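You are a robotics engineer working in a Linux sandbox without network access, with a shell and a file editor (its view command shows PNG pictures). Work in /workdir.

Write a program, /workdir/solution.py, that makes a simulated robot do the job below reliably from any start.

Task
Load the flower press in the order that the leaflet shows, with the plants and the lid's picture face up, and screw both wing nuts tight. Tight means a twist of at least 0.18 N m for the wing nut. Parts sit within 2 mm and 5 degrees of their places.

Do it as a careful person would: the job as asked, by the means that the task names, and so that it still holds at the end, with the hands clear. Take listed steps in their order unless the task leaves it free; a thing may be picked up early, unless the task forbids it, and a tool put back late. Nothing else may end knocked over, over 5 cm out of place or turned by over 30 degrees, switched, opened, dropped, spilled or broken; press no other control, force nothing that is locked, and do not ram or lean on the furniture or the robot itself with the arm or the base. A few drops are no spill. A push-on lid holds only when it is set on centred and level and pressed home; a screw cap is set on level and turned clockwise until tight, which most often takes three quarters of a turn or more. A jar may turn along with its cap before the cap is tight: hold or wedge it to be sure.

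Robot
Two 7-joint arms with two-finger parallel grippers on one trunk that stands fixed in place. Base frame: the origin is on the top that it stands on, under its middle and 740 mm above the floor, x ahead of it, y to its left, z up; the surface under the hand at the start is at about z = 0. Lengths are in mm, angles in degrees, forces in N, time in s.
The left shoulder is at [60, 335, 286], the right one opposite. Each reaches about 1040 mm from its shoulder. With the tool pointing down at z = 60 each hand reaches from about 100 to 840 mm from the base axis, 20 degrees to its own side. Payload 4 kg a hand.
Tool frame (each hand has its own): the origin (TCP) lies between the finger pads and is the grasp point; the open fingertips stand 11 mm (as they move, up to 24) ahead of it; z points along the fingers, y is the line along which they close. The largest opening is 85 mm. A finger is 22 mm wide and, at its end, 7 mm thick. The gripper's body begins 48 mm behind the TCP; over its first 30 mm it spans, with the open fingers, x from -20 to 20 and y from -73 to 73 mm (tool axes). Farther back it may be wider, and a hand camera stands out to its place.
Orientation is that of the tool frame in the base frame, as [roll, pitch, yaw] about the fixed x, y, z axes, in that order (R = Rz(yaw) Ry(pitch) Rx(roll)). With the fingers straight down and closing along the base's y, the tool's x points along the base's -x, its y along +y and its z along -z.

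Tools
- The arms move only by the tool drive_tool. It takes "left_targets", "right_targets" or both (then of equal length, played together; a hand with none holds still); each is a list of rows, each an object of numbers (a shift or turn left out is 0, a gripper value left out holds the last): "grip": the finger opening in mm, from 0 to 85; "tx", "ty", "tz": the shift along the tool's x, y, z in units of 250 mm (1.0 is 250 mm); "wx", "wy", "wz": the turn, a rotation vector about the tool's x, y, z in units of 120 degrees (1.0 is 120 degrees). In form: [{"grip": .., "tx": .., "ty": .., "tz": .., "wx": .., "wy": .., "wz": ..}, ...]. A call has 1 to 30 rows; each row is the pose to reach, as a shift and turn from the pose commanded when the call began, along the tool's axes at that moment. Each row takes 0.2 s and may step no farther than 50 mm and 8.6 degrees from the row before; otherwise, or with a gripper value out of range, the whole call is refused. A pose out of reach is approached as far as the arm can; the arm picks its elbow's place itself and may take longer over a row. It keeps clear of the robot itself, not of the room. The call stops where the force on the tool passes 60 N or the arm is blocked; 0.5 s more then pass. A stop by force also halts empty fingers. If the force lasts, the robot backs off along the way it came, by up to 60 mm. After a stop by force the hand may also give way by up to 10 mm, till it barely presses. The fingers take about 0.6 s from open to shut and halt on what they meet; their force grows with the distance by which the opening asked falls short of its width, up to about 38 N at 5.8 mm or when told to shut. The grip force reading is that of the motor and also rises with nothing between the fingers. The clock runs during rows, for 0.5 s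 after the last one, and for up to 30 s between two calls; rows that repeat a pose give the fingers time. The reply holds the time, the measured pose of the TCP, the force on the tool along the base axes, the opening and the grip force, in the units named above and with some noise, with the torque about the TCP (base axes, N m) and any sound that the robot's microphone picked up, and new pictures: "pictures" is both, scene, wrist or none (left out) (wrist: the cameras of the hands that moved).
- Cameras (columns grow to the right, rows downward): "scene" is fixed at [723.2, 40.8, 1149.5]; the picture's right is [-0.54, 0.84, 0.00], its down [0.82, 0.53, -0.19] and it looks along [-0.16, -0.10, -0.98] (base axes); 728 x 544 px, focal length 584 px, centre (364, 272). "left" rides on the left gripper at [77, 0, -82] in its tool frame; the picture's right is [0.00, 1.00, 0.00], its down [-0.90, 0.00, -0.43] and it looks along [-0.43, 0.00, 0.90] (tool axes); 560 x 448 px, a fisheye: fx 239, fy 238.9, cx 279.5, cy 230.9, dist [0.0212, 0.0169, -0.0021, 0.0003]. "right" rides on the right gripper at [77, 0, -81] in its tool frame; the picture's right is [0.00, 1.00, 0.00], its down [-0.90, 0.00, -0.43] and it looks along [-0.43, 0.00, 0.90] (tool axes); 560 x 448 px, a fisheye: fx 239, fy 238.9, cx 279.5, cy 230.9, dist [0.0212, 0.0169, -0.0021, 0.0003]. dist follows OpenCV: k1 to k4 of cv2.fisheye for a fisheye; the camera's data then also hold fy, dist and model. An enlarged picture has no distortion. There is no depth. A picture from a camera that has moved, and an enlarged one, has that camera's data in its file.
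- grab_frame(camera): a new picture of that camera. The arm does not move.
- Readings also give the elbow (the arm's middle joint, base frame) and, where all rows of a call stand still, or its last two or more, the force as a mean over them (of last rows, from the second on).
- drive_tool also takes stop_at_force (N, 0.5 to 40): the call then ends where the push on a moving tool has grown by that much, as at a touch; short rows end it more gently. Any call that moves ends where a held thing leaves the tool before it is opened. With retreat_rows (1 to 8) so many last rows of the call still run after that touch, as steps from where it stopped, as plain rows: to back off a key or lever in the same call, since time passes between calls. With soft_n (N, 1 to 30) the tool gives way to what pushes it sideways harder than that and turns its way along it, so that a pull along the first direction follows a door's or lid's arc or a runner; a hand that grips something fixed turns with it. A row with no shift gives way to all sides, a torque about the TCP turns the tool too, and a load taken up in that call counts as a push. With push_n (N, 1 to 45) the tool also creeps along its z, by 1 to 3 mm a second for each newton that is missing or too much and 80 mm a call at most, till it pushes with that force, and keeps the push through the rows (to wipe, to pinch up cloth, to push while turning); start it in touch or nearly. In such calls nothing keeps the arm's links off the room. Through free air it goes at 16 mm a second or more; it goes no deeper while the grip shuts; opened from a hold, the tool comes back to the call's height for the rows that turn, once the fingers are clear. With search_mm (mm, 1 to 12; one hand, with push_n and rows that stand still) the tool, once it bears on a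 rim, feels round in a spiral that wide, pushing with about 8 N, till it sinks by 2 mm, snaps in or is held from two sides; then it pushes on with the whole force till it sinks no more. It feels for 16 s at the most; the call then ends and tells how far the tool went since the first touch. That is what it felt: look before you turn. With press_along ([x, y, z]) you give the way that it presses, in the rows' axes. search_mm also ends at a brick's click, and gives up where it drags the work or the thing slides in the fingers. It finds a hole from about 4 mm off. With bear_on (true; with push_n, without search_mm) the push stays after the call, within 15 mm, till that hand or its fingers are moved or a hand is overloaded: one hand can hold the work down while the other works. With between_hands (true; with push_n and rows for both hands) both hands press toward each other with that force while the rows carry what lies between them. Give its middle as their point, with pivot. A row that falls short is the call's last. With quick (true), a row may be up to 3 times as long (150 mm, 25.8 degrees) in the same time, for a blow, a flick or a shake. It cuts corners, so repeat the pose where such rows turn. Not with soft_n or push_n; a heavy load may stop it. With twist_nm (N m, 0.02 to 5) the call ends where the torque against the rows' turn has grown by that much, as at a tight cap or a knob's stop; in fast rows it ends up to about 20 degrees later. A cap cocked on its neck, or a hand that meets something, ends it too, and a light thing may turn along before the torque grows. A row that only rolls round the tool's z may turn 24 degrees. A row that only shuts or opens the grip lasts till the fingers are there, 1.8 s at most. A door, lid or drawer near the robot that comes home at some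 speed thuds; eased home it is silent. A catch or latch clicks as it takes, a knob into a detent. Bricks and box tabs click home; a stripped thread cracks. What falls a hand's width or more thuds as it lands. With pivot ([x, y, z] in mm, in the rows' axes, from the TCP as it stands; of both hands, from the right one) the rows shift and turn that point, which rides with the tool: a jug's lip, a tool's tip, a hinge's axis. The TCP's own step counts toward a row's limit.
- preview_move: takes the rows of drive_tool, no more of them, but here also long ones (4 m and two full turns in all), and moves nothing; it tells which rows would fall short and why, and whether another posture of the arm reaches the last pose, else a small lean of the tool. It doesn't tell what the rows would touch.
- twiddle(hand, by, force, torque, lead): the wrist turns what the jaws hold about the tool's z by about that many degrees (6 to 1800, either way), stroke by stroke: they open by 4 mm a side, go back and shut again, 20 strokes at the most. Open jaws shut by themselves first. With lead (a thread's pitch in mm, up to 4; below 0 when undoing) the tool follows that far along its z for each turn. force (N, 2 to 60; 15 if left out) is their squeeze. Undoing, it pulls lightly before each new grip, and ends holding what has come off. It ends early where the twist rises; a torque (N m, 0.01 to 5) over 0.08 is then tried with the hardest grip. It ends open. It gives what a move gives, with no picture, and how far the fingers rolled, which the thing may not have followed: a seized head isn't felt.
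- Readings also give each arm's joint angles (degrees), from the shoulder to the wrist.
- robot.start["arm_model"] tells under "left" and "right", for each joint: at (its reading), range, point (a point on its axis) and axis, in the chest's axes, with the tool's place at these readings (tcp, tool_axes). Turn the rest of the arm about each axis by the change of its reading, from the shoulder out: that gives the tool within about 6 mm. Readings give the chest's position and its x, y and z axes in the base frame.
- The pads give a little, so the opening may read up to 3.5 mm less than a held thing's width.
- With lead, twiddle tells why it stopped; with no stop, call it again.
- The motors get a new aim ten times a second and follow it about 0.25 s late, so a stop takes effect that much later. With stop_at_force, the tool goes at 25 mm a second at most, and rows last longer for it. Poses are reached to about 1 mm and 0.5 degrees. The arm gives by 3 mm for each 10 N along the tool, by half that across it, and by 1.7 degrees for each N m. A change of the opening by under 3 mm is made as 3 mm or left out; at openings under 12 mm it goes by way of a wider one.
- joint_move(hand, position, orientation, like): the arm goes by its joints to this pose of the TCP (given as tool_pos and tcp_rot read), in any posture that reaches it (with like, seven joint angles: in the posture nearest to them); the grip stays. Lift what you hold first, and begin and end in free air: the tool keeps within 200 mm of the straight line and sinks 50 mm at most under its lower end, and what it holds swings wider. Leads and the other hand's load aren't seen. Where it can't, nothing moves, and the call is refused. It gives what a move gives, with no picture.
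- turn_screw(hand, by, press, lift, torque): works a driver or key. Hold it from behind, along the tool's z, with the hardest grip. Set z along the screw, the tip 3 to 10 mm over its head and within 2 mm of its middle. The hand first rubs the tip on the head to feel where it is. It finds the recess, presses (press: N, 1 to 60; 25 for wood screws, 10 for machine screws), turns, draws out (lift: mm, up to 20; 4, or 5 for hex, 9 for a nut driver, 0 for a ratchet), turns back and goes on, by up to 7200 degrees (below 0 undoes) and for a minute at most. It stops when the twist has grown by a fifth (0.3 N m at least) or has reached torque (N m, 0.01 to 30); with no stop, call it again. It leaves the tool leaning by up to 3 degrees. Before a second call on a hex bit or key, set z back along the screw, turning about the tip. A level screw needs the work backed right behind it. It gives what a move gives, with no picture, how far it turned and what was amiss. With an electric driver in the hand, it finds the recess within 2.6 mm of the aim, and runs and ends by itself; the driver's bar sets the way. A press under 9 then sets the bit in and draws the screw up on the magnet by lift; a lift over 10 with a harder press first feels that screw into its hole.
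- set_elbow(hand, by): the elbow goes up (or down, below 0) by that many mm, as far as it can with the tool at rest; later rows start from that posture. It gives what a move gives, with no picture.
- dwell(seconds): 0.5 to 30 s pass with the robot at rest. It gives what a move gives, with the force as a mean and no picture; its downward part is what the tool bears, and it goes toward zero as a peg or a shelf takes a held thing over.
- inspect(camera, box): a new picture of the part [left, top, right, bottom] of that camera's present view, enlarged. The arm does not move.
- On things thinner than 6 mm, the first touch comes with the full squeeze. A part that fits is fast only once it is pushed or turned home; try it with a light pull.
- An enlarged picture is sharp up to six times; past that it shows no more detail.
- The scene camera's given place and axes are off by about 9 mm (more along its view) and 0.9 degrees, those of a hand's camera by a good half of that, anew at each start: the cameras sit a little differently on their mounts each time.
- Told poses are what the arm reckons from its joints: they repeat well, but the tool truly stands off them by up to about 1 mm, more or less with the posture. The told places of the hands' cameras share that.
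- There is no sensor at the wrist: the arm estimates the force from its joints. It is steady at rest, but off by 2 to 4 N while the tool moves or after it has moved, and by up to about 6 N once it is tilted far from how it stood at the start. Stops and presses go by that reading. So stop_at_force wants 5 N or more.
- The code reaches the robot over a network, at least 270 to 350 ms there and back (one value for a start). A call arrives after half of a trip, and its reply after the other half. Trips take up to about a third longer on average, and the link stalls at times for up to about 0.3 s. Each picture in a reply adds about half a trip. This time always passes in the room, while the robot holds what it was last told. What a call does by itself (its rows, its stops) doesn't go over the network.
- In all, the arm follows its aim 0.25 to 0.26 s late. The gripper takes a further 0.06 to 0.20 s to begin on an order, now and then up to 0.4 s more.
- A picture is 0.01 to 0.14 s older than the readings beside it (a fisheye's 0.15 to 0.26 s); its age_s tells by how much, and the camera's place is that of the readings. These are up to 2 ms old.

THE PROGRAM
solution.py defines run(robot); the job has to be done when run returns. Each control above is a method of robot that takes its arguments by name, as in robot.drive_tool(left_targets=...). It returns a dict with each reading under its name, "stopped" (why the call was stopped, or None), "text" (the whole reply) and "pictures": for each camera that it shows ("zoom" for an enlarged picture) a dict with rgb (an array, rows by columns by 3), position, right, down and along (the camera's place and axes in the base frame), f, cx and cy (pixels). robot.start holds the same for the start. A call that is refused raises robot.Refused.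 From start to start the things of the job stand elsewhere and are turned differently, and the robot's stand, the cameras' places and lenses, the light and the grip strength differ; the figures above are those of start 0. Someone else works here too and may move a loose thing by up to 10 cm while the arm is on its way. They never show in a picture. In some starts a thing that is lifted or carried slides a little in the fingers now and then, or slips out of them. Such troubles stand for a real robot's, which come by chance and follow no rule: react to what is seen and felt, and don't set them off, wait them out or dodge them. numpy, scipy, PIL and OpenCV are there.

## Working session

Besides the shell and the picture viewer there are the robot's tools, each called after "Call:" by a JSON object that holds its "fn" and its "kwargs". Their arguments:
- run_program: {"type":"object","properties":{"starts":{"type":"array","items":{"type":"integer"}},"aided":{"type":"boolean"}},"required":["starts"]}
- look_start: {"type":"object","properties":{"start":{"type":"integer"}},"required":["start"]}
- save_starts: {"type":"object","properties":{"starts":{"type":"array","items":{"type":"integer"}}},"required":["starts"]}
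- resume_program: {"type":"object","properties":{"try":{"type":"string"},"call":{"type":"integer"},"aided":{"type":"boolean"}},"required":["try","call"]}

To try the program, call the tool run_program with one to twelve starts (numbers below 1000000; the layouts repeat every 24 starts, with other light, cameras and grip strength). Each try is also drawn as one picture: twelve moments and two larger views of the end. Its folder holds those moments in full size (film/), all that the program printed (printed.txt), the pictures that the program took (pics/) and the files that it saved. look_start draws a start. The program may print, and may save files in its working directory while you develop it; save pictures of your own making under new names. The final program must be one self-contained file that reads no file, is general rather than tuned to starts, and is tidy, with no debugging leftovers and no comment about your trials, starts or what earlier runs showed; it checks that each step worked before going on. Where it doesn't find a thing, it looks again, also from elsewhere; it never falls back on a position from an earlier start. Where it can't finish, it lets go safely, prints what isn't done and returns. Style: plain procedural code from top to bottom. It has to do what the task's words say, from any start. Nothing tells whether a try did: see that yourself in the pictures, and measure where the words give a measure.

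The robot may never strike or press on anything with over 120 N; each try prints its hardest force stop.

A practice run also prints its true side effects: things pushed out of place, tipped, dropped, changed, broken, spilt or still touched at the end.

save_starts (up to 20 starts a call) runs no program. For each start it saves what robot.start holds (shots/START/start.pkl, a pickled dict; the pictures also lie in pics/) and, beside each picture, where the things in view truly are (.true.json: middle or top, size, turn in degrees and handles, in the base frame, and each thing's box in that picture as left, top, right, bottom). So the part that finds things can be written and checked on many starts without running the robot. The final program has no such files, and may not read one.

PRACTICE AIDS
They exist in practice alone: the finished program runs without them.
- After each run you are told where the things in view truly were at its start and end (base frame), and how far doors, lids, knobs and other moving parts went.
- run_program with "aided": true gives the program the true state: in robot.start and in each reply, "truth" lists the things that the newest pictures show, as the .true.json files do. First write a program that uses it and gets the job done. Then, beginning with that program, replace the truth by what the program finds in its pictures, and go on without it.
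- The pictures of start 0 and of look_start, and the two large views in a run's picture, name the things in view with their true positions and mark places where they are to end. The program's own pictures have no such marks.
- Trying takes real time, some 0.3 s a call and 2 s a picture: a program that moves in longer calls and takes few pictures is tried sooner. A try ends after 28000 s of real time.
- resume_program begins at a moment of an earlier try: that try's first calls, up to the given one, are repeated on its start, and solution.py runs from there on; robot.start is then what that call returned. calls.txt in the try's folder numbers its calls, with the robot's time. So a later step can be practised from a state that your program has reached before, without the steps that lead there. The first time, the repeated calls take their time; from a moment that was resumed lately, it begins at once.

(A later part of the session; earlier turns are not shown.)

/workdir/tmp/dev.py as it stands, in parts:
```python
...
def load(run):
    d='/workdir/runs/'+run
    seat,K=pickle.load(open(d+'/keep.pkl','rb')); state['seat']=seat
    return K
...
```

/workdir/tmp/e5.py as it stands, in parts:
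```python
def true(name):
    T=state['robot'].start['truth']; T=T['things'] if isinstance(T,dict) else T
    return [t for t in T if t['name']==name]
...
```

```bash
cd /workdir; awk '/\[530 892s\] MISSED/{f=1} f' runs/049_start126/log.txt | cut -c1-150 | head -n 110
```

```text
[530 892s] MISSED 14.9 33.3
   #531 drive r [491.6, -473.5, 36.5] [-179.8, -0.2, -165.4] F[0.2, 1.0, 2.3] M[-0.2, -0.06, -0.13] w41.6/0.0 J[16, 53, 56, 106, -54, 53, -100]  
   #532 drive r [491.2, -473.9, 86.3] [-179.8, -0.2, -165.4] F[1.0, 0.9, -1.6] M[-0.23, -0.04, -0.1] w41.6/0.1 J[18, 48, 60, 104, -48, 58, -104]  
   #533 set_e r [491.2, -474.1, 86.0] [-179.8, -0.2, -165.4] F[0.5, 1.2, -0.3] M[-0.32, -0.02, -0.07] w41.6/0.0 J[-15, 35, 5, 103, -4, 42, -143] {'han
   TEXT right hand out of reach, approached as far as the arm can: row 1
   #534 drive r [493.7, -501.9, 83.3] [180.0, -0.4, -72.7] F[0.0, 1.2, 0.6] M[-0.39, -0.15, -0.01] w85.3/0.0 J[-35, 39, -21, 100, 19, 44, -68]  
   #535 drive r [494.2, -530.4, 80.2] [179.7, -0.2, 20.2] F[0.9, 1.7, 0.5] M[-0.37, -0.13, -0.12] w85.3/0.1 J[-52, 47, -45, 97, 41, 53, 11]  
   #536 drive r [495.9, -551.3, 78.0] [179.7, 0.0, 89.8] F[1.2, 1.9, 0.5] M[-0.4, -0.04, -0.12] w85.3/0.2 J[-60, 56, -61, 95, 54, 63, 73]  
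   #538 set_e r [496.1, -551.3, 78.1] [179.7, 0.0, 89.8] F[0.9, 0.4, -0.4] M[-0.08, 0.07, -0.03] w85.3/0.1 J[-31, 40, -6, 96, 5, 44, 112] {'hand': 'ri
   TEXT right hand out of reach, approached as far as the arm can: row 1
   #539 drive r [561.1, -536.8, 78.2] [179.8, 0.0, 89.8] F[-1.6, 1.4, -0.4] M[-0.33, -0.48, -0.09] w85.3/0.1 J[-26, 45, -6, 84, 6, 51, 108]  
   #541 drive r [430.4, -537.0, 77.8] [179.6, 0.0, 89.7] F[1.9, 1.2, 0.1] M[-0.17, 0.18, 0.11] w85.3/0.0 J[-34, 34, -6, 109, 5, 37, 114]  
   #543 drive r [496.8, -481.0, 78.2] [179.9, 0.1, 89.9] F[-0.2, 0.9, 0.9] M[-0.28, -0.11, -0.05] w85.3/0.0 J[-23, 37, -6, 101, 5, 42, 105]  
[544 917s] part nut [ 492.04 -482.01    6.27] 114.27 0.16 0.68
[544 917s] pinch (np.float64(31.935153150669734),) 28.0 100.0 [-8.99 -0.83 21.41]
   #545 drive r [495.6, -510.5, 65.9] [179.7, -27.5, 100.1] F[0.4, 0.6, 0.2] M[-0.28, 0.05, 0.22] w39.7/0.1 J[-46, 53, -20, 81, -5, 67, 134]  
   #546 drive r [493.3, -499.9, 47.8] [-180.0, -28.0, 99.9] F[1.4, 0.8, -0.9] M[-0.1, 0.01, 0.03] w39.7/0.1 J[-46, 54, -20, 82, -5, 64, 134]  
[547 933s] check nut [ 0.22  0.18 -0.03] 0.7
   #548 drive r [493.4, -496.8, 40.9] [-180.0, -28.0, 99.9] F[1.8, 2.4, -1.0] M[-0.43, 0.17, 0.28] w39.7/0.2 J[-45, 55, -20, 83, -5, 63, 134]  
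   #549 drive r [492.0, -488.3, 25.5] [179.9, -28.0, 99.9] F[1.5, -0.5, 0.6] M[-0.06, 0.09, 0.28] w39.7/0.0 J[-45, 56, -20, 84, -5, 60, 134] {'stop_at
   TEXT stopped in row 7 (right hand): the force on the tool changed by as much as was asked; the commanded pose now lies on the row's line, as far al
[549 937s] reached [0.72 0.64 1.59]
   #550 drive r [493.2, -490.4, 27.7] [179.8, -27.8, 99.9] F[2.4, 0.0, 3.4] M[-0.31, 0.21, 0.01] w12.7/44.6 J[-45, 56, -20, 84, -5, 60, 134]  
   #551 drive r [491.9, -488.1, 39.3] [-180.0, -28.1, 99.9] F[1.5, 1.0, -1.9] M[-0.14, 0.11, 0.01] w12.7/44.8 J[-45, 55, -21, 84, -5, 62, 133]  
   #552 drive r [414.7, -211.8, 66.1] [179.9, 0.0, 90.2] F[1.6, 0.1, -0.6] M[-0.17, -0.02, -0.04] w12.7/45.1 J[17, 31, -2, 119, 2, 30, 70]  
   #553 drive r [414.8, -212.1, 108.0] [179.9, 0.0, 90.2] F[-0.6, 0.9, -0.9] M[-0.36, -0.12, -0.12] w12.7/45.1 J[17, 26, -2, 117, 2, 38, 70]  
[554 945s] bolt [-0.61 -0.56  0.  ] 0.64
[554 945s] stand 89.04 [428.83 -95.1   76.52] 6.37
   #555 drive r [428.5, -95.4, 82.5] [179.9, 0.0, 90.2] F[0.6, 1.4, 1.8] M[-0.25, -0.13, -0.02] w12.7/44.6 J[30, 34, -3, 106, 2, 40, 56]  
   #556 drive r [428.3, -95.5, 82.5] [179.9, 0.0, 90.2] F[0.5, 1.1, 2.1] M[-0.3, -0.12, -0.04] w12.7/45.0 J[30, 34, -3, 106, 2, 40, 56] {'stop_at_forc
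   TEXT stopped in row 3 (right hand): the force on the tool changed by as much as was asked; the commanded pose now lies on the row's line, as far al
   #557 drive r [428.4, -95.4, 82.5] [179.9, 0.0, 90.2] F[0.4, 1.2, 2.0] M[-0.32, -0.12, -0.05] w12.7/44.5 J[30, 34, -3, 106, 2, 40, 56]  
[557 952s] stood [-0.43 -0.3   5.98]
   #558 drive r [428.3, -95.4, 82.4] [179.9, 0.0, 90.2] F[0.5, 1.4, 1.8] M[-0.36, -0.18, -0.06] w24.8/0.0 J[30, 34, -3, 106, 2, 40, 56]  
   #559 drive r [428.5, -95.4, 132.7] [179.9, 0.0, 90.2] F[-0.1, 1.4, -0.8] M[-0.3, -0.15, -0.22] w24.8/0.0 J[30, 29, -4, 103, 2, 48, 56]  
   #560 drive r [426.4, -177.0, 105.7] [-180.0, 0.1, 89.9] F[0.4, 2.2, -0.7] M[-0.48, -0.11, 0.05] w85.3/0.0 J[20, 28, -4, 112, 3, 40, 65]  
   #562 drive r [491.8, -163.2, 104.5] [-179.9, 0.1, 89.8] F[-0.9, 1.2, 0.7] M[-0.53, -0.29, 0.02] w85.3/0.1 J[18, 35, -4, 100, 3, 46, 66]  
   #564 drive r [361.4, -162.2, 105.3] [-180.0, 0.1, 89.9] F[1.1, 1.1, 0.6] M[-0.15, 0.02, -0.16] w85.3/0.0 J[26, 23, -4, 122, 3, 35, 58]  
   #566 drive r [427.0, -107.7, 104.4] [-179.9, 0.2, 89.9] F[1.3, -0.2, 0.2] M[-0.16, 0.03, -0.03] w85.3/0.1 J[28, 31, -4, 106, 3, 43, 56]  
[567 964s] part nut [ 422.08 -106.76   55.31] 113.43 -0.56 0.6
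[567 964s] wings (33.3,) 24.01 -155.84 [14.   0.  20.4]
   #568 drive r [417.8, -110.8, 109.6] [-179.8, 0.2, -7.2] F[1.3, -1.0, 0.4] M[0.08, 0.0, 0.05] w41.6/0.1 J[47, 30, 23, 109, -17, 44, -22]  
   #569 drive r [409.1, -113.9, 115.8] [-176.0, 8.4, -103.3] F[1.3, 0.2, 0.5] M[-0.17, 0.1, 0.05] w41.6/0.1 J[63, 29, 47, 119, -43, 39, -91]  
   #570 drive r [404.0, -115.7, 118.3] [179.3, 23.8, -156.2] F[1.0, 1.6, 0.6] M[-0.23, 0.06, -0.19] w41.6/0.0 J[70, 24, 45, 135, -78, 15, -112]  
   #571 drive r [412.1, -111.5, 98.6] [179.3, 23.8, -156.1] F[0.1, 0.9, 1.0] M[-0.36, -0.17, 0.01] w42.1/0.0 J[66, 27, 41, 135, -93, 15, -98]  
[572 986s] check nut [0.46 1.59 0.07] 0.58
   #573 drive r [415.8, -108.6, 92.0] [179.3, 23.8, -156.1] F[0.4, 0.5, 1.0] M[-0.2, -0.1, 0.04] w42.1/0.1 J[65, 29, 41, 134, -96, 16, -95]  
   #574 drive r [414.9, -108.6, 90.5] [179.3, 23.8, -156.1] F[1.0, -0.1, 1.1] M[-0.17, -0.02, 0.02] w42.1/0.0 J[66, 29, 41, 134, -98, 16, -94]  
   #575 drive r [414.7, -108.4, 91.8] [179.6, 24.3, -156.0] F[1.2, 0.6, -0.1] M[-0.17, 0.09, -0.04] w42.1/0.1 J[66, 29, 42, 135, -100, 16, -92]  
   #576 drive r [415.8, -109.7, 91.8] [179.3, 23.8, -156.1] F[0.3, 0.8, 1.5] M[-0.22, -0.02, -0.02] w41.6/0.2 J[65, 29, 41, 134, -97, 16, -94]  
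   #577 drive r [423.1, -106.0, 74.6] [179.4, 23.8, -156.1] F[-0.3, 1.2, 2.7] M[-0.28, -0.23, -0.01] w42.1/0.6 J[65, 34, 42, 134, -105, 20, -87] {'sto
   TEXT stopped in row 7 (right hand): the force on the tool changed by as much as was asked; the commanded pose now lies on the row's line, as far al
[577 993s] reached [-0.86 -0.77  2.89]
   #578 drive r [423.4, -106.4, 75.7] [179.6, 23.9, -156.1] F[1.4, 1.1, 3.0] M[-0.37, -0.22, 0.08] w32.4/44.7 J[65, 33, 42, 134, -105, 19, -87]  
   #579 drive r [423.7, -106.3, 88.7] [179.5, 23.8, -156.1] F[1.8, 1.2, -0.3] M[-0.29, -0.08, 0.02] w32.4/44.4 J[64, 30, 40, 133, -96, 16, -95]  
   #580 drive r [422.2, -110.4, 107.2] [-178.8, 21.8, -146.3] F[2.0, 1.5, 0.4] M[-0.33, 0.22, -0.13] w0.0/36.2 J[65, 27, 44, 131, -74, 20, -105]  stop
   TEXT stopped in row 3 (right hand): the held thing left the tool; the commanded pose is now the measured one
   #581 set_e r [422.4, -110.3, 107.4] [-178.8, 21.9, -146.5] F[1.2, 1.1, -0.1] M[-0.24, -0.06, 0.05] w0.0/36.1 J[44, 23, 16, 130, -49, 8, -130] {'han
   TEXT right hand out of reach, approached as far as the arm can: row 1
   #582 drive r [434.7, -110.6, 141.0] [-178.6, 1.0, -50.1] F[0.5, 0.3, -1.1] M[-0.26, -0.18, 0.0] w85.3/0.1 J[36, 27, 9, 105, -8, 48, -73]  
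   #583 drive r [446.8, -110.0, 151.6] [179.8, 0.1, 45.4] F[-0.2, 0.2, 0.2] M[-0.21, -0.11, 0.05] w85.3/0.1 J[20, 29, -15, 100, 9, 52, 7]  
   #584 drive r [458.9, -110.6, 163.0] [179.9, 0.2, 140.9] F[-0.8, 1.5, -0.6] M[-0.41, -0.28, -0.07] w85.3/0.1 J[3, 34, -40, 96, 26, 58, 89]  
   #585 drive r [462.3, -110.8, 165.1] [179.9, 0.1, 165.1] F[1.1, -0.2, 0.0] M[-0.15, 0.05, -0.01] w85.3/0.0 J[-1, 37, -46, 96, 30, 60, 110]  
[587 1012s]   try nut [ 387.2 -137.4   12. ] 0.16
[588 1012s]   try nut [ 565.2 -238.4   12. ] 0.27
[589 1012s]   try nut [ 483.2 -252.4   12. ] 0.26
[590 1012s]   try nut [ 408.2 -191.4   12. ] 0.32
[591 1012s]   try nut [ 404.2 -265.4   12. ] 0.29
[592 1012s]   try nut [444.07 -57.56  55.  ] 0.27
[593 1012s]   try nut [428.58 -99.95  55.  ] 0.29
[594 1012s]   try nut [ 414.73 -129.3    55.  ] 0.3
[595 1012s]   try nut [ 435.92 -152.13   55.  ] 0.26
[596 1012s]   try nut [ 412.2 -170.4   12. ] 0.29
[597 1012s]   try nut [ 347.2 -269.4   12. ] 0.23
   #598 drive r [559.1, -400.4, 165.1] [179.8, 0.0, 165.0] F[-0.4, 1.9, 1.0] M[-0.53, -0.18, 0.0] w85.3/0.1 J[-34, 42, -46, 86, 32, 66, 147]  
[600 1046s]   try nut [ 613. -492.   12.] 0.31
[601 1046s]   try nut [ 559. -435.   12.] 0.2
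[602 1046s]   try nut [ 413. -379.   12.] 0.23
[603 1046s]   try nut [ 578. -360.   12.] 0.34
[604 1046s]   try nut [ 497. -369.   12.] 0.35
[605 1046s]   try nut [ 444. -373.   12.] 0.18
[606 1046s]   try nut [ 508. -478.   12.] 0.36
[607 1046s]   try nut [ 612. -210.   12.] 0.33
   #608 drive r [419.5, -419.8, 165.2] [179.9, 0.2, 165.0] F[1.6, 1.2, -0.1] M[-0.25, 0.06, -0.09] w85.3/0.1 J[-53, 29, -54, 112, 29, 54, 150]  
[610 1071s]   try nut [ 414. -376.   12.] 0.35
[611 1071s]   try nut [ 498. -366.   12.] 0.33
[612 1071s]   try nut [ 333. -388.   12.] 0.34
[613 1071s]   try nut [ 326. -481.   12.] 0.22
[614 1071s]   try nut [ 313. -598.   12.] 0.31
[615 1071s]   try nut [ 407. -599.   12.] 0.34
[616 1071s]   try nut [ 370. -344.   12.] 0.14
[617 1071s]   try nut [ 363. -380.   12.] 0.23
   #618 set_e r [419.4, -419.9, 165.3] [179.9, 0.1, 165.0] F[1.2, 0.8, 0.0] M[-0.36, 0.04, -0.05] w85.3/0.0 J[-24, 20, -13, 113, 5, 48, 174] {'hand': 
   TEXT right hand out of reach, approached as far as the arm can: row 1
   #619 drive r [669.4, -400.2, 165.7] [179.9, 0.1, 165.0] F[-1.3, 0.7, -1.3] M[-0.32, -0.3, 0.01] w85.3/0.0 J[-14, 49, -18, 59, 14, 74, 164]  
[621 1098s]   try nut [ 618. -492.   12.] 0.37
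[622 1098s]   try nut [ 561. -440.   12.] 0.3
[623 1098s]   try nut [ 577. -363.   12.] 0.3
[624 1098s]   try nut [ 621. -590.   12.] 0.31
[625 1098s]   try nut [ 620. -300.   12.] 0.24
[626 1098s]   try nut [ 620. -210.   12.] 0.31
[627 1098s]   try nut [ 493. -370.   12.] 0.26
[628 1098s]   try nut [ 608. -356.   12.] 0.26
   #629 drive r [614.6, -572.4, 78.4] [-179.9, -0.2, 90.1] F[0.7, 0.6, 0.1] M[-0.22, -0.07, 0.0] w85.3/0.1 J[-24, 52, 0, 67, 0, 60, 114]  
   #631 drive r [679.4, -556.5, 78.3] [-179.9, -0.1, 90.2] F[0.2, 0.3, 1.5] M[-0.21, -0.23, 0.04] w85.3/0.0 J[-20, 60, 0, 50, 0, 70, 111]  
   #633 drive r [549.6, -556.4, 78.5] [-180.0, -0.2, 90.2] F[1.2, 2.2, 1.0] M[-0.42, 0.12, -0.04] w85.3/0.0 J[-25, 44, 0, 84, -1, 51, 116]  
   #635 drive r [614.7, -502.4, 78.1] [-179.9, -0.1, 90.2] F[-0.6, 1.0, 0.0] M[-0.33, -0.19, 0.14] w85.3/0.0 J[-17, 49, 0, 74, -1, 57, 108]  
[636 1132s] part nut [ 617.83 -499.13    2.1 ] 71.12 70.78 0.23
   #637 drive r [614.4, -578.0, 78.3] [-180.0, -0.1, 89.8] F[0.6, 1.2, 1.9] M[-0.25, -0.14, -0.05] w85.3/0.1 J[-24, 52, 0, 67, 0, 61, 114]  
   #639 drive r [680.0, -562.4, 78.5] [-180.0, -0.1, 89.8] F[-0.1, 0.7, -0.1] M[-0.27, -0.18, 0.05] w85.3/0.1 J[-21, 60, 0, 49, 0, 70, 110]  
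```

```bash
cd /workdir; ls runs/049_start126 | head -20; ls runs/049_start126/pics | tail -5; ls runs/049_start126/film; grep -n "LEAF\|leaflet" parts/* | cut -c1-200; cat parts/10_head.py
```

```text
calls.txt
film
film.png
keep.pkl
log.txt
pics
printed.txt
solution.py
800_zoom.png
802_zoom.json
802_zoom.png
803_zoom.json
803_zoom.png
00_0s.png
01_54s.png
02_93s.png
03_149s.png
04_230s.png
05_350s.png
06_484s.png
07_667s.png
08_824s.png
09_1034s.png
10_1211s.png
11_1428s.png
parts/10_head.py:1:"""Load a flower press in the leaflet's order and screw both wing nuts tight.
parts/30_motion.py:108:    """The elbow drifts aside as the wrist works; bring it back up, away from the table and the leaflet."""
parts/30_motion.py:129:    """Go to a pose by way of a safe height, keeping wide of the leaflet and the shoulder."""
parts/50_plates.py:99:def by_leaflet(point):
parts/50_plates.py:100:    """Whether a point lies where the leaflet stands, whose pictures look like the parts."""
parts/50_plates.py:116:            if support > 0.7 and holed and lying and not by_leaflet(pose[0]):
parts/90_run.py:19:    """Go through the leaflet's steps till one fails, and strike those that are done off the list."""
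"""Load a flower press in the leaflet's order and screw both wing nuts tight.

Lengths are in mm and angles in degrees. A pose is a pair (position, rotation matrix).
"""
from itertools import product

import cv2
import numpy as np
from scipy import ndimage
from scipy.optimize import least_squares
from scipy.spatial.transform import Rotation

# The parts of the kit.
ORDER = ["card", "daisy", "blotter", "card", "fern", "blotter", "card", "lid"]
PLATE = (196.0, 54.0)
THICK = {"card": 4.0, "daisy": 3.0, "fern": 3.0, "blotter": 3.0, "lid": 12.0, "base": 10.0}
BACKS = {"daisy": ("plain pink", "blotter"), "fern": ("blotter",), "lid": ("card", "blotter")}
BASE = (204.0, 62.0)
BASE_TOP, LID_TOP = 14.0, 50.0
BOLT_X, BOLT_TOP = 82.0, 60.0
BOARD_TOP, BLOCK_TOP = 9.0, 18.0
WASHER_R, WASHER_H = 10.0, 3.0
HUB_R, HUB_H = 6.4, 8.9
MIDDLE = {"washer": 1.5, "nut": 9.0}
WING = [(6.4, 1.8), (8.8, 2.0), (16.1, 10.3), (16.9, 15.9), (13.9, 18.7), (9.7, 17.8), (5.6, 9.4)]
WING_Y, WING_SPAN, WINGS_CLEAR = 1.65, 33.8, 45.0
PITCH, NUT_SEAT = 1.0, 52.0

# Shifts along and across the press and turns, tried one after another when a plate doesn't go over the bolts.
OFFSETS = [(0, 0, 0), (0, 0.8, 0), (0, -0.8, 0), (0, 0.4, -0.35), (0, -0.4, 0.35), (0.7, 0, 0), (-0.7, 0, 0),
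           (0, 0.4, 0.35), (0, -0.4, -0.35), (0, 1.4, 0), (0, -1.4, 0), (0, 0, 0.6), (0, 0, -0.6)]

# Twists in N m: a turn ends at the first, and the nut counts as tight over the second (the task asks for 0.18).
STOP_TWIST, TIGHT = 0.42, 0.32

# The hands.
HANDS = ("left", "right")
SIDE = {"left": 1.0, "right": -1.0}
OTHER = {"left": "right", "right": "left"}
WRIST_BACK = 310.0
PARKED_JOINTS = [-15.0, 17.0, 0.0, 101.0, 0.0, 62.0, 129.0]
VIEW_SLIP = 0.25
FREE_X = 420.0
X, Y, Z = np.eye(3)

# What the program knows while it runs.
state = {}
```

View /workdir/runs/049_start126/film/11_1428s.png

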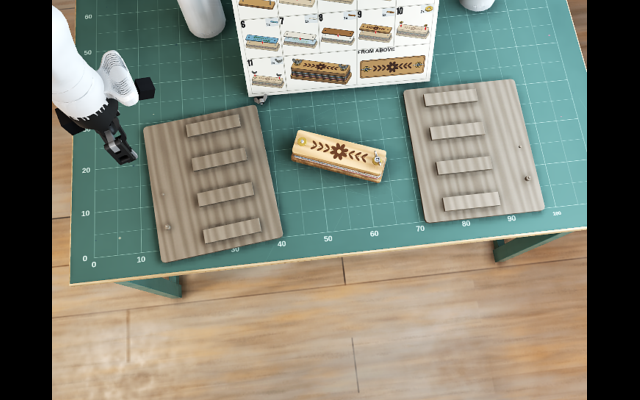

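```bash
cd /workdir; cat parts/30_motion.py; sed -n 95,104p parts/50_plates.py
```

```text
# ---------------------------------------------------------------- moving

def note(reply):
    """Keep the readings of a reply."""
    for hand in HANDS:
        if hand + "_tool_pos" in reply:
            state["pose"][hand] = (np.array(reply[hand + "_tool_pos"], float), Rotation.from_euler(
                "xyz", reply[hand + "_tcp_rot"], degrees=True).as_matrix())
            state["width"][hand] = reply[hand + "_gripper_width"]
            state["squeeze"][hand] = reply[hand + "_finger_force"]
            state["moment"][hand] = np.array(reply[hand + "_moment"], float)
            state["joints"][hand] = np.array(reply[hand + "_joint angles"], float)
    return reply


def pose_gap(a, b):
    return float(np.linalg.norm(a[0] - b[0])), float(np.linalg.norm(turn_of(a[1].T @ b[1])))


def row_to(start, pose):
    shift, spin = local(start, pose[0]) / 250, turn_of(start[1].T @ pose[1]) / 120
    return dict(zip(("tx", "ty", "tz", "wx", "wy", "wz"), map(float, (*shift, *spin))))


def between(a, b, step):
    """Evenly spaced poses from a to b, none farther from the last than a row may go."""
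    spin = turn_of(a[1].T @ b[1])
    count = int(max(1, np.ceil(np.linalg.norm(b[0] - a[0]) / step), np.ceil(np.linalg.norm(spin) / 8.0)))
    return [(a[0] + (b[0] - a[0]) * k / count, a[1] @ turn(spin * k / count)) for k in range(1, count + 1)]


def move(hand, *poses, grip=None, step=40.0, **options):
    """Drive through the poses in straight lines. Tells whether the last one was reached."""
    path = [state["aim"][hand]]
    for pose in poses:
        if max(pose_gap(path[-1], pose)) > 0.01:
            path += between(path[-1], pose, step)
    path = path[1:] + path[-1:]
    while path:
        start, count = state["aim"][hand], 1
        while count < min(len(path), 30) and pose_gap(start, path[count])[1] < 100:
            count += 1
        part, path = path[:count], path[count:]
        rows = [row_to(start, pose) for pose in part]
        if grip is not None:
            rows = [dict(row, grip=float(grip)) for row in rows]
        reply = note(state["robot"].drive_tool(**{hand + "_targets": rows}, **options))
        shift, spin = pose_gap(state["pose"][hand], part[-1])
        if reply["stopped"] or shift > 9 or spin > 4:
            state["aim"][hand] = state["pose"][hand]
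            return False
        state["aim"][hand] = part[-1]
    return True


def settle(hand, pose, tolerance=0.5, tries=4):
    """Go to a pose and correct what the readings show to be left over."""
    reached = move(hand, pose)
    for _ in range(tries):
        now, aim = state["pose"][hand], state["aim"][hand]
        shift, spin = pose_gap(now, pose)
        if not reached or (shift < tolerance and spin < 0.6 * tolerance):
            break
        better = nudge(aim, 0.7 * np.r_[pose[0] - now[0], turn_of(pose[1] @ now[1].T)])
        reached = move(hand, better)
    return reached


def ease(hand):
    """Stop pressing on what the tool touches, so that the arm doesn't spring when the fingers open."""
    return move(hand, (at_height(state["aim"][hand][0], state["pose"][hand][0][2]), state["aim"][hand][1]))


def set_grip(hand, opening):
    note(state["robot"].drive_tool(**{hand + "_targets": [{"grip": float(opening)}] * 2}))
    return state["width"][hand]


def tip_reach(opening):
    """How far the fingertips stand ahead of the TCP at an opening."""
    return np.sqrt(57.15 ** 2 - (opening / 2 - 5.5) ** 2) - 32.6


def raised(pose, by):
    return pose[0] + by * Z, pose[1]


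def facing(hand, yaw):
    """The tool pointing down; the arms mirror each other, so yaw counts from ahead toward the other arm."""
    return down(-SIDE[hand] * yaw)


def yaw_of(hand, axes):
    """The tool's turn about the vertical, counted so that the wrist never has to wind past its stop."""
    swing = np.cross(axes[:, 2], -Z)
    upright = turn(unit(swing) * lean(-axes[:, 2])) @ axes
    return wrap(-SIDE[hand] * heading(upright[:, 0]) - 2) + 2


def wrist_span(hand, pose):
    """How far the wrist would be from the shoulder."""
    return float(np.linalg.norm(place(pose, -WRIST_BACK * Z) - [60, 335 * SIDE[hand], 286]))


def raise_elbow(hand, slack):
    """The elbow drifts aside as the wrist works; bring it back up, away from the table and the leaflet."""
    # With the wrist straight or bent back, this would swing the wrist over.
    if abs(state["joints"][hand][2] + 5) > slack and state["joints"][hand][5] > 5:
        note(state["robot"].set_elbow(hand=hand, by=300))


def parked(hand):
    return np.array([440, 450 * SIDE[hand], 230.0]), facing(hand, 110)


def restore_wrist(hand):
    """A wrist that has swung over to its other posture can't make the turns; bring it back by the joints."""
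    if abs(state["joints"][hand][4]) > 125:
        position, axes = parked(hand)
        move(hand, (at_height(state["aim"][hand][0], position[2]), state["aim"][hand][1]))
        note(state["robot"].joint_move(hand=hand, position=position.tolist(), like=PARKED_JOINTS,
                                       orientation=Rotation.from_matrix(axes).as_euler("xyz", degrees=True).tolist()))
        state["aim"][hand] = state["pose"][hand]


def travel(hand, pose, height=100.0, **options):
    """Go to a pose by way of a safe height, keeping wide of the leaflet and the shoulder."""
    if not gripping(hand):
        restore_wrist(hand)
        raise_elbow(hand, 48)
    start = state["aim"][hand]
    first = (at_height(start[0], max(start[0][2], height)), start[1])
    last = (at_height(pose[0], max(pose[0][2], height)), pose[1])
    way = [first]
    if flat_gap(first[0], last[0]) > 150 and first[0][0] < FREE_X:
        way.append((np.array([FREE_X, *first[0][1:]]), first[1]))
    entry = (np.array([FREE_X, *last[0][1:]]), last[1])
    ending = [entry, last] if flat_gap(first[0], last[0]) > 150 and last[0][0] < FREE_X else [last]
    wound = state["joints"][hand][6]
    yaws = wound + wrap(yaw_of(hand, first[1]) - wound), yaw_of(hand, last[1])
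    count = int(abs(yaws[1] - yaws[0]) / 120) + 2
    for position, yaw in list(zip(np.linspace(way[-1][0], ending[0][0], count), np.linspace(*yaws, count)))[1:-1]:
        way.append((position, facing(hand, yaw)))
    return move(hand, *way, *ending, pose, **options)


def park(hand):
    if pose_gap(state["aim"][hand], parked(hand))[0] > 5:
        travel(hand, parked(hand), 130)
    x, y, _ = local(a, b[0])
    return abs(x) < 120 and abs(y) < 15 and abs(a[1][:, 0] @ b[1][:, 0]) > 0.95


def by_leaflet(point):
    """Whether a point lies where the leaflet stands, whose pictures look like the parts."""
    return point[0] < 335 and abs(point[1] - state["press"][0][1]) < 210


def plates_in(views, centre, reach, heights, known=()):
```

```bash
cd /workdir; cat tmp/truth.py | head -30; python3 - <<'E'
import sys; sys.path.insert(0,'tmp')
import json,glob
for s in [0]+list(range(2,26)):
    f=glob.glob(f'shots/{s}/pics/*scene.true.json')
    if not f: continue
    d=json.load(open(f[0]))
    things=d if isinstance(d,list) else d.get('things',d)
    out=[]
    for t in things:
        n=t.get('name','')
        if 'leaflet' in n or 'base' in n:
            out.append({k:v for k,v in t.items() if k not in('box',)})
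    print(s,str(out)[:330])
E
```

```text
import json,numpy as np
def things(s):
    out=[]
    for c in ['scene','left','right']:
        for t in json.load(open(f'/workdir/shots/{s}/pics/000_{c}.true.json'))['things']:
            if not any(o['name']==t['name'] and o['centre']==t['centre'] for o in out): out.append(t)
    return out
0 [{'name': 'flower press base', 'centre': [468.0, -55.0, 30.0], 'size': [204.0, 62.0, 60.0], 'yaw': 116.0, 'tilt': 0, 'foot_top_z': [0.0, 60.0]}, {'name': 'flower press leaflet', 'centre': [162.0, -49.0, 133.0], 'size': [420.0, 193.0, 265.0], 'yaw': 91.0, 'tilt': 0, 'foot_top_z': [0.0, 265.0]}]
2 [{'name': 'flower press base', 'centre': [494.0, 1.0, 30.0], 'size': [204.0, 62.0, 60.0], 'yaw': 78.0, 'tilt': 0, 'foot_top_z': [0.0, 60.0]}, {'name': 'flower press leaflet', 'centre': [212.0, 9.0, 133.0], 'size': [420.0, 193.0, 265.0], 'yaw': 90.0, 'tilt': 0, 'foot_top_z': [0.0, 265.0]}]
3 [{'name': 'flower press base', 'centre': [471.0, 32.0, 30.0], 'size': [204.0, 62.0, 60.0], 'yaw': 87.0, 'tilt': 0, 'foot_top_z': [0.0, 60.0]}, {'name': 'flower press leaflet', 'centre': [165.0, 14.0, 133.0], 'size': [420.0, 193.0, 265.0], 'yaw': 91.0, 'tilt': 0, 'foot_top_z': [0.0, 265.0]}]
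4 [{'name': 'flower press base', 'centre': [464.0, 74.0, 30.0], 'size': [204.0, 62.0, 60.0], 'yaw': 78.0, 'tilt': 0, 'foot_top_z': [0.0, 60.0]}, {'name': 'flower press leaflet', 'centre': [174.0, 4.0, 133.0], 'size': [420.0, 193.0, 265.0], 'yaw': 93.0, 'tilt': 0, 'foot_top_z': [0.0, 265.0]}]
5 [{'name': 'flower press base', 'centre': [460.0, -13.0, 30.0], 'size': [204.0, 62.0, 60.0], 'yaw': 59.0, 'tilt': 0, 'foot_top_z': [0.0, 60.0]}, {'name': 'flower press leaflet', 'centre': [212.0, 14.0, 133.0], 'size': [420.0, 193.0, 265.0], 'yaw': 96.0, 'tilt': 0, 'foot_top_z': [0.0, 265.0]}]
6 [{'name': 'flower press base', 'centre': [445.0, -56.0, 30.0], 'size': [204.0, 62.0, 60.0], 'yaw': 70.0, 'tilt': 0, 'foot_top_z': [0.0, 60.0]}, {'name': 'flower press leaflet', 'centre': [180.0, -32.0, 133.0], 'size': [420.0, 193.0, 265.0], 'yaw': 89.0, 'tilt': 0, 'foot_top_z': [0.0, 265.0]}]
7 [{'name': 'flower press base', 'centre': [442.0, 71.0, 30.0], 'size': [204.0, 62.0, 60.0], 'yaw': 108.0, 'tilt': 0, 'foot_top_z': [0.0, 60.0]}, {'name': 'flower press leaflet', 'centre': [170.0, 32.0, 133.0], 'size': [420.0, 193.0, 265.0], 'yaw': 90.0, 'tilt': 0, 'foot_top_z': [0.0, 265.0]}]
8 [{'name': 'flower press base', 'centre': [466.0, -3.0, 30.0], 'size': [204.0, 62.0, 60.0], 'yaw': 115.0, 'tilt': 0, 'foot_top_z': [0.0, 60.0]}, {'name': 'flower press leaflet', 'centre': [214.0, -42.0, 133.0], 'size': [420.0, 193.0, 265.0], 'yaw': 90.0, 'tilt': 0, 'foot_top_z': [0.0, 265.0]}]
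9 [{'name': 'flower press base', 'centre': [480.0, -22.0, 30.0], 'size': [204.0, 62.0, 60.0], 'yaw': 91.0, 'tilt': 0, 'foot_top_z': [0.0, 60.0]}, {'name': 'flower press leaflet', 'centre': [211.0, 39.0, 133.0], 'size': [420.0, 193.0, 265.0], 'yaw': 85.0, 'tilt': 0, 'foot_top_z': [0.0, 265.0]}]
10 [{'name': 'flower press base', 'centre': [443.0, -34.0, 30.0], 'size': [204.0, 62.0, 60.0], 'yaw': 84.0, 'tilt': 0, 'foot_top_z': [0.0, 60.0]}, {'name': 'flower press leaflet', 'centre': [168.0, -48.0, 133.0], 'size': [420.0, 193.0, 265.0], 'yaw': 90.0, 'tilt': 0, 'foot_top_z': [0.0, 265.0]}]
11 [{'name': 'flower press base', 'centre': [468.0, 36.0, 30.0], 'size': [204.0, 62.0, 60.0], 'yaw': 68.0, 'tilt': 0, 'foot_top_z': [0.0, 60.0]}, {'name': 'flower press leaflet', 'centre': [163.0, 30.0, 133.0], 'size': [420.0, 193.0, 265.0], 'yaw': 88.0, 'tilt': 0, 'foot_top_z': [0.0, 265.0]}]
12 [{'name': 'flower press base', 'centre': [480.0, -43.0, 30.0], 'size': [204.0, 62.0, 60.0], 'yaw': 84.0, 'tilt': 0, 'foot_top_z': [0.0, 60.0]}, {'name': 'flower press leaflet', 'centre': [171.0, -49.0, 133.0], 'size': [420.0, 193.0, 265.0], 'yaw': 94.0, 'tilt': 0, 'foot_top_z': [0.0, 265.0]}]
13 [{'name': 'flower press base', 'centre': [498.0, 7.0, 30.0], 'size': [204.0, 62.0, 60.0], 'yaw': 114.0, 'tilt': 0, 'foot_top_z': [0.0, 60.0]}, {'name': 'flower press leaflet', 'centre': [220.0, -40.0, 133.0], 'size': [420.0, 193.0, 265.0], 'yaw': 89.0, 'tilt': 0, 'foot_top_z': [0.0, 265.0]}]
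14 [{'name': 'flower press base', 'centre': [453.0, 89.0, 30.0], 'size': [204.0, 62.0, 60.0], 'yaw': 121.0, 'tilt': 0, 'foot_top_z': [0.0, 60.0]}, {'name': 'flower press leaflet', 'centre': [168.0, 45.0, 133.0], 'size': [420.0, 193.0, 265.0], 'yaw': 90.0, 'tilt': 0, 'foot_top_z': [0.0, 265.0]}]
15 [{'name': 'flower press base', 'centre': [488.0, 2.0, 30.0], 'size': [204.0, 62.0, 60.0], 'yaw': 100.0, 'tilt': 0, 'foot_top_z': [0.0, 60.0]}, {'name': 'flower press leaflet', 'centre': [210.0, -32.0, 133.0], 'size': [420.0, 193.0, 265.0], 'yaw': 93.0, 'tilt': 0, 'foot_top_z': [0.0, 265.0]}]
16 [{'name': 'flower press base', 'centre': [454.0, -12.0, 30.0], 'size': [204.0, 62.0, 60.0], 'yaw': 104.0, 'tilt': 0, 'foot_top_z': [0.0, 60.0]}, {'name': 'flower press leaflet', 'centre': [227.0, 15.0, 133.0], 'size': [420.0, 193.0, 265.0], 'yaw': 89.0, 'tilt': 0, 'foot_top_z': [0.0, 265.0]}]
17 [{'name': 'flower press base', 'centre': [472.0, 65.0, 30.0], 'size': [204.0, 62.0, 60.0], 'yaw': 80.0, 'tilt': 0, 'foot_top_z': [0.0, 60.0]}, {'name': 'flower press leaflet', 'centre': [161.0, 33.0, 133.0], 'size': [420.0, 193.0, 265.0], 'yaw': 88.0, 'tilt': 0, 'foot_top_z': [0.0, 265.0]}]
18 [{'name': 'flower press base', 'centre': [477.0, -51.0, 30.0], 'size': [204.0, 62.0, 60.0], 'yaw': 103.0, 'tilt': 0, 'foot_top_z': [0.0, 60.0]}, {'name': 'flower press leaflet', 'centre': [160.0, -33.0, 133.0], 'size': [420.0, 193.0, 265.0], 'yaw': 89.0, 'tilt': 0, 'foot_top_z': [0.0, 265.0]}]
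19 [{'name': 'flower press base', 'centre': [484.0, -3.0, 30.0], 'size': [204.0, 62.0, 60.0], 'yaw': 88.0, 'tilt': 0, 'foot_top_z': [0.0, 60.0]}, {'name': 'flower press leaflet', 'centre': [219.0, -56.0, 133.0], 'size': [420.0, 193.0, 265.0], 'yaw': 93.0, 'tilt': 0, 'foot_top_z': [0.0, 265.0]}]
20 [{'name': 'flower press base', 'centre': [479.0, -9.0, 30.0], 'size': [204.0, 62.0, 60.0], 'yaw': 96.0, 'tilt': 0, 'foot_top_z': [0.0, 60.0]}, {'name': 'flower press leaflet', 'centre': [207.0, -35.0, 133.0], 'size': [420.0, 193.0, 265.0], 'yaw': 88.0, 'tilt': 0, 'foot_top_z': [0.0, 265.0]}]
21 [{'name': 'flower press base', 'centre': [480.0, -34.0, 30.0], 'size': [204.0, 62.0, 60.0], 'yaw': 85.0, 'tilt': 0, 'foot_top_z': [0.0, 60.0]}, {'name': 'flower press leaflet', 'centre': [159.0, -50.0, 133.0], 'size': [420.0, 193.0, 265.0], 'yaw': 89.0, 'tilt': 0, 'foot_top_z': [0.0, 265.0]}]
22 [{'name': 'flower press base', 'centre': [461.0, 23.0, 30.0], 'size': [204.0, 62.0, 60.0], 'yaw': 81.0, 'tilt': 0, 'foot_top_z': [0.0, 60.0]}, {'name': 'flower press leaflet', 'centre': [224.0, 12.0, 133.0], 'size': [420.0, 193.0, 265.0], 'yaw': 89.0, 'tilt': 0, 'foot_top_z': [0.0, 265.0]}]
23 [{'name': 'flower press base', 'centre': [490.0, 21.0, 30.0], 'size': [204.0, 62.0, 60.0], 'yaw': 104.0, 'tilt': 0, 'foot_top_z': [0.0, 60.0]}, {'name': 'flower press leaflet', 'centre': [212.0, -30.0, 133.0], 'size': [420.0, 193.0, 265.0], 'yaw': 91.0, 'tilt': 0, 'foot_top_z': [0.0, 265.0]}]
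24 [{'name': 'flower press base', 'centre': [468.0, -55.0, 30.0], 'size': [204.0, 62.0, 60.0], 'yaw': 116.0, 'tilt': 0, 'foot_top_z': [0.0, 60.0]}, {'name': 'flower press leaflet', 'centre': [162.0, -49.0, 133.0], 'size': [420.0, 193.0, 265.0], 'yaw': 91.0, 'tilt': 0, 'foot_top_z': [0.0, 265.0]}]
25 [{'name': 'flower press base', 'centre': [480.0, 34.0, 30.0], 'size': [204.0, 62.0, 60.0], 'yaw': 105.0, 'tilt': 0, 'foot_top_z': [0.0, 60.0]}, {'name': 'flower press leaflet', 'centre': [226.0, -67.0, 133.0], 'size': [420.0, 193.0, 265.0], 'yaw': 91.0, 'tilt': 0, 'foot_top_z': [0.0, 265.0]}]
```

```bash
cd /workdir; cat tmp/e14.py; cat tmp/resume.py; cat mk.sh final.sh; grep -n "def is_mat" -A8 parts/*; grep -n "def plane_view" -A14 parts/*; grep -n "def camera_over" -A8 parts/*; cat parts/76_washer.py
```

```text
_begin = begin
def begin(robot):
    class R:
        def __getattr__(s, n): return getattr(robot, n)
    r = R(); r.start = dict(robot.start, pictures={h: robot.grab_frame(camera=h)["pictures"][h] for h in HANDS})
    _begin(r)
def do_job(todo):
    state["mount"] = {'left': np.array([-0.8 , -3.5 , -9.03, -0.25,  0.21,  0.55]), 'right': np.array([-2.3 , -4.46,  6.42, -0.38,  0.03,  0.11])}
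    state["press"] = (np.array([453.5, 90.5, 14.0]), turn(120.5 * Z)); state["stack"] = list(ORDER); state["fitted"] = {"washer": [1, -1], "nut": [1]}
    sight_bolt("right", 108)
    pose = upright_nut("right", np.array([474, 43, 60.]))
    say("RESULT", pose)
def rebegin(robot, mounts):
    class R: pass
    r=R(); r.start=dict(robot.dwell(seconds=.5)); r.start['pictures']={h:robot.grab_frame(camera=h)['pictures'][h] for h in HANDS}
    begin(r); state['robot']=robot
    for h,m in mounts.items(): state['mount'][h]=np.array(m,float)
#!/bin/bash
# mk.sh [experiment.py]: dev build
cd /workdir; cat parts/*.py $1 tmp/shim.py > solution.py; python3 -m pyflakes solution.py 2>/dev/null | head; python3 -c "import ast;ast.parse(open('solution.py').read())"
#!/bin/bash
# final.sh [out]: the program without its development lines
cd /workdir; cat parts/*.py | grep -vE '^\s*(say|keep)\(' > ${1:-solution.py}; python3 tmp/lint.py ${1:-solution.py}; python3 -c "import ast;ast.parse(open('${1:-solution.py}').read())"
parts/40_cam.py:53:def is_mat(rgb):
parts/40_cam.py-54-    """The green of the cutting mat, which is pale in the sun."""
parts/40_cam.py-55-    red, green, blue = rgb[..., 0], rgb[..., 1], rgb[..., 2]
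parts/40_cam.py-56-    sunlit = (green > 230) & (green > red + 12) & (green > blue + 8)
parts/40_cam.py-57-    return (green > 1.1 * red + 4) & (green * green > 1.38 * red * blue) | sunlit
parts/40_cam.py:43:def plane_view(view, pose, size, scale):
parts/40_cam.py-44-    """The picture laid on the x-y plane of a pose; rows run along x and columns along y."""
parts/40_cam.py-45-    x = (np.arange(int(size[0] * scale) + 1)) / scale - size[0] / 2
parts/40_cam.py-46-    y = (np.arange(int(size[1] * scale) + 1)) / scale - size[1] / 2
parts/40_cam.py-47-    grid = np.stack(np.broadcast_arrays(x[:, None], y[None, :], 0.0), axis=-1)
parts/40_cam.py-48-    points = place(pose, grid)
parts/40_cam.py-49-    pixels = project(view, points)
parts/40_cam.py-50-    return sample(view["rgb"], pixels), in_picture(view, pixels), points
parts/40_cam.py-51-
parts/40_cam.py-52-
parts/40_cam.py-53-def is_mat(rgb):
parts/40_cam.py-54-    """The green of the cutting mat, which is pale in the sun."""
parts/40_cam.py-55-    red, green, blue = rgb[..., 0], rgb[..., 1], rgb[..., 2]
parts/40_cam.py-56-    sunlit = (green > 230) & (green > red + 12) & (green > blue + 8)
parts/40_cam.py-57-    return (green > 1.1 * red + 4) & (green * green > 1.38 * red * blue) | sunlit
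parts/65_press.py:28:def camera_over(hand, point, axes, z):
parts/65_press.py-29-    """The tool pose at height z that puts its camera straight over a point."""
parts/65_press.py-30-    return at_height(point - axes @ camera_seat(hand), z), axes
parts/65_press.py-31-
parts/65_press.py-32-
parts/65_press.py-33-def camera_seat(hand):
parts/65_press.py-34-    return place(state["seat"][hand], state["mount"][hand][:3])
parts/65_press.py-35-
parts/65_press.py-36-


# ---------------------------------------------------------------- putting washers and nuts on the bolts

def end_for(hand):
    """The end of the press that lies on a hand's side."""
    return int(SIDE[hand] * np.sign(state["press"][1][1, 0]))


def sight_bolt(hand, z):
    """Find the bolt on the hand's side afresh, from straight over it. Tells whether it was found."""
    end, axes, laden = end_for(hand), facing(hand, 90), gripping(hand)
    for attempt in range(4):
        travel(hand, camera_over(hand, bolt_tip(end), axes, z), z, step=25)
        if laden and not gripping(hand):
            break
        tip = find_bolt(hand, bolt_tip(end), 14)
        if tip is not None:
            state["press"] = (state["press"][0] + tip - bolt_tip(end), state["press"][1])
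            return True
        if state["holding"]:
            break
        search_press(hand, axes, attempt)
    return False


def over_bolt(hand, held, yaw, rise):
    """The tool pose that puts a held part upright over the bolt on the hand's side."""
    axis = -held[1][:, 2]
    axes = facing(hand, yaw) @ turn(unit(np.cross(axis, Z)) * lean(axis))
    return state["tip"] + rise * Z - axes @ held[0], axes


def line_up(hand, kind, held, yaw, offset=0.0):
    """Bring a held part to just over its bolt, by sight of both. Gives its pose in the tool, or None."""
    state["tip"] = bolt_tip(end_for(hand))
    travel(hand, over_bolt(hand, held, yaw, 27), 100, step=25)
    held = held_part(hand, kind, held)
    if held is None:
        return None
    # Where glare hides the tip from here, the sighting from straight above stands.
    tip = find_bolt(hand, state["tip"], 4)
    state["tip"] = (state["tip"] if tip is None else tip) + offset
    move(hand, over_bolt(hand, held, yaw, 8), step=10)
    settle(hand, over_bolt(hand, held, yaw, 3), 0.45)
    return held if gripping(hand) else None


def washer_seated(hand):
    """Whether a washer lies round the bolt on the hand's side."""
    tip = bolt_tip(end_for(hand))
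    travel(hand, (at_height(tip, 105), facing(hand, 90)), 105, grip=45)
    tip = find_bolt(hand, tip)
    if tip is None:
        return False
    view = zoom(hand, at_height(tip, LID_TOP + 4), 26)
    fits = [fit_part("washer", [view], (at_height(tip, LID_TOP + rise), np.eye(3)), spread=(0.3, 0.3, 2, 8, 8, 1))
            for rise in (0, 2.5, 5, 7.5)]
    pose, match = max(fits, key=lambda fit: fit[1])
    keep("washer on", view, pose, "washer")
    say("washer on", pose[0] - at_height(tip, LID_TOP), lean(pose[1][:, 2]), match)
    return match > 0.38 and flat_gap(pose[0], tip) < 2


def thread_washer(hand, held):
    """Lower a held washer over its bolt and let it go on the lid."""
    carry_in(hand)
    for offset in (0.0, 0.7 * Y, -0.7 * Y, 0.7 * X, -0.7 * X):
        if not gripping(hand) or not sight_bolt(hand, 100):
            return False
        lined = line_up(hand, "washer", held, 90, offset)
        if lined is None:
            continue
        lowest = place(state["pose"][hand], np.vstack([fingertip_corners(2 * WASHER_R), lined[0]]))[:, 2].min()
        move(hand, raised(state["aim"][hand], LID_TOP + 1.0 - lowest), step=2, stop_at_force=6)
        held = held_part(hand, "washer", lined) or lined
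        foot = place(state["pose"][hand], held[0])
        say("washer foot", foot - state["tip"])
        if foot[2] < BOLT_TOP - 3.5:
            let_go(hand, 32, 30)
            return True
        move(hand, raised(state["aim"][hand], 25), step=8)
    return False


def washer_grasp(hand, pose, ground):
    """The best way to take a washer across, down its axis, and whether the fingers go on to the ground."""
    axis, on_post = pose[1][:, 2], abs(pose[0][2] - BLOCK_TOP) < 2.5
    tilt = turn(unit(np.cross(Z, axis)) * lean(axis)) if lean(axis) > 6 else np.eye(3)
    options = []
    for yaw, offset in product(range(-90, 170, 15), (0, -6, 6)):
        axes = tilt @ facing(hand, yaw)
        grasp, depth = deepest(pose[0] - offset * axes[:, 0], axes, 2 * WASHER_R, ground, -0.5)
        cost = min(-depth, 3) - depth / 10 + 5 * abs(axes[2, 1]) + abs(offset) / 12 + abs(yaw - 90) / 300
        options.append((cost, backed_off(grasp, -3 * on_post), not on_post))
    return best_option(options)


def add_washer(hand):
    """Put a washer on the bolt on a hand's side, trying again after a miss or a slip."""
    near = None
    for _ in range(10):
        found = find_part(hand, "washer", near)
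        if found is None:
            return False
        pose, views = found
        near = pose[0]
        if flat_gap(near, bolt_tip(end_for(hand))) < 4 and near[2] < BOLT_TOP - 3:
            return True
        grasp, touch = washer_grasp(hand, pose, ground_round("washer", pose, views))
        held = take_part(hand, "washer", pose, grasp, 2 * WASHER_R, touch)
        if held is not None:
            if thread_washer(hand, held) and washer_seated(hand):
                return True
            put_back(hand)
            near = state["pose"][hand][0]
    return False
```

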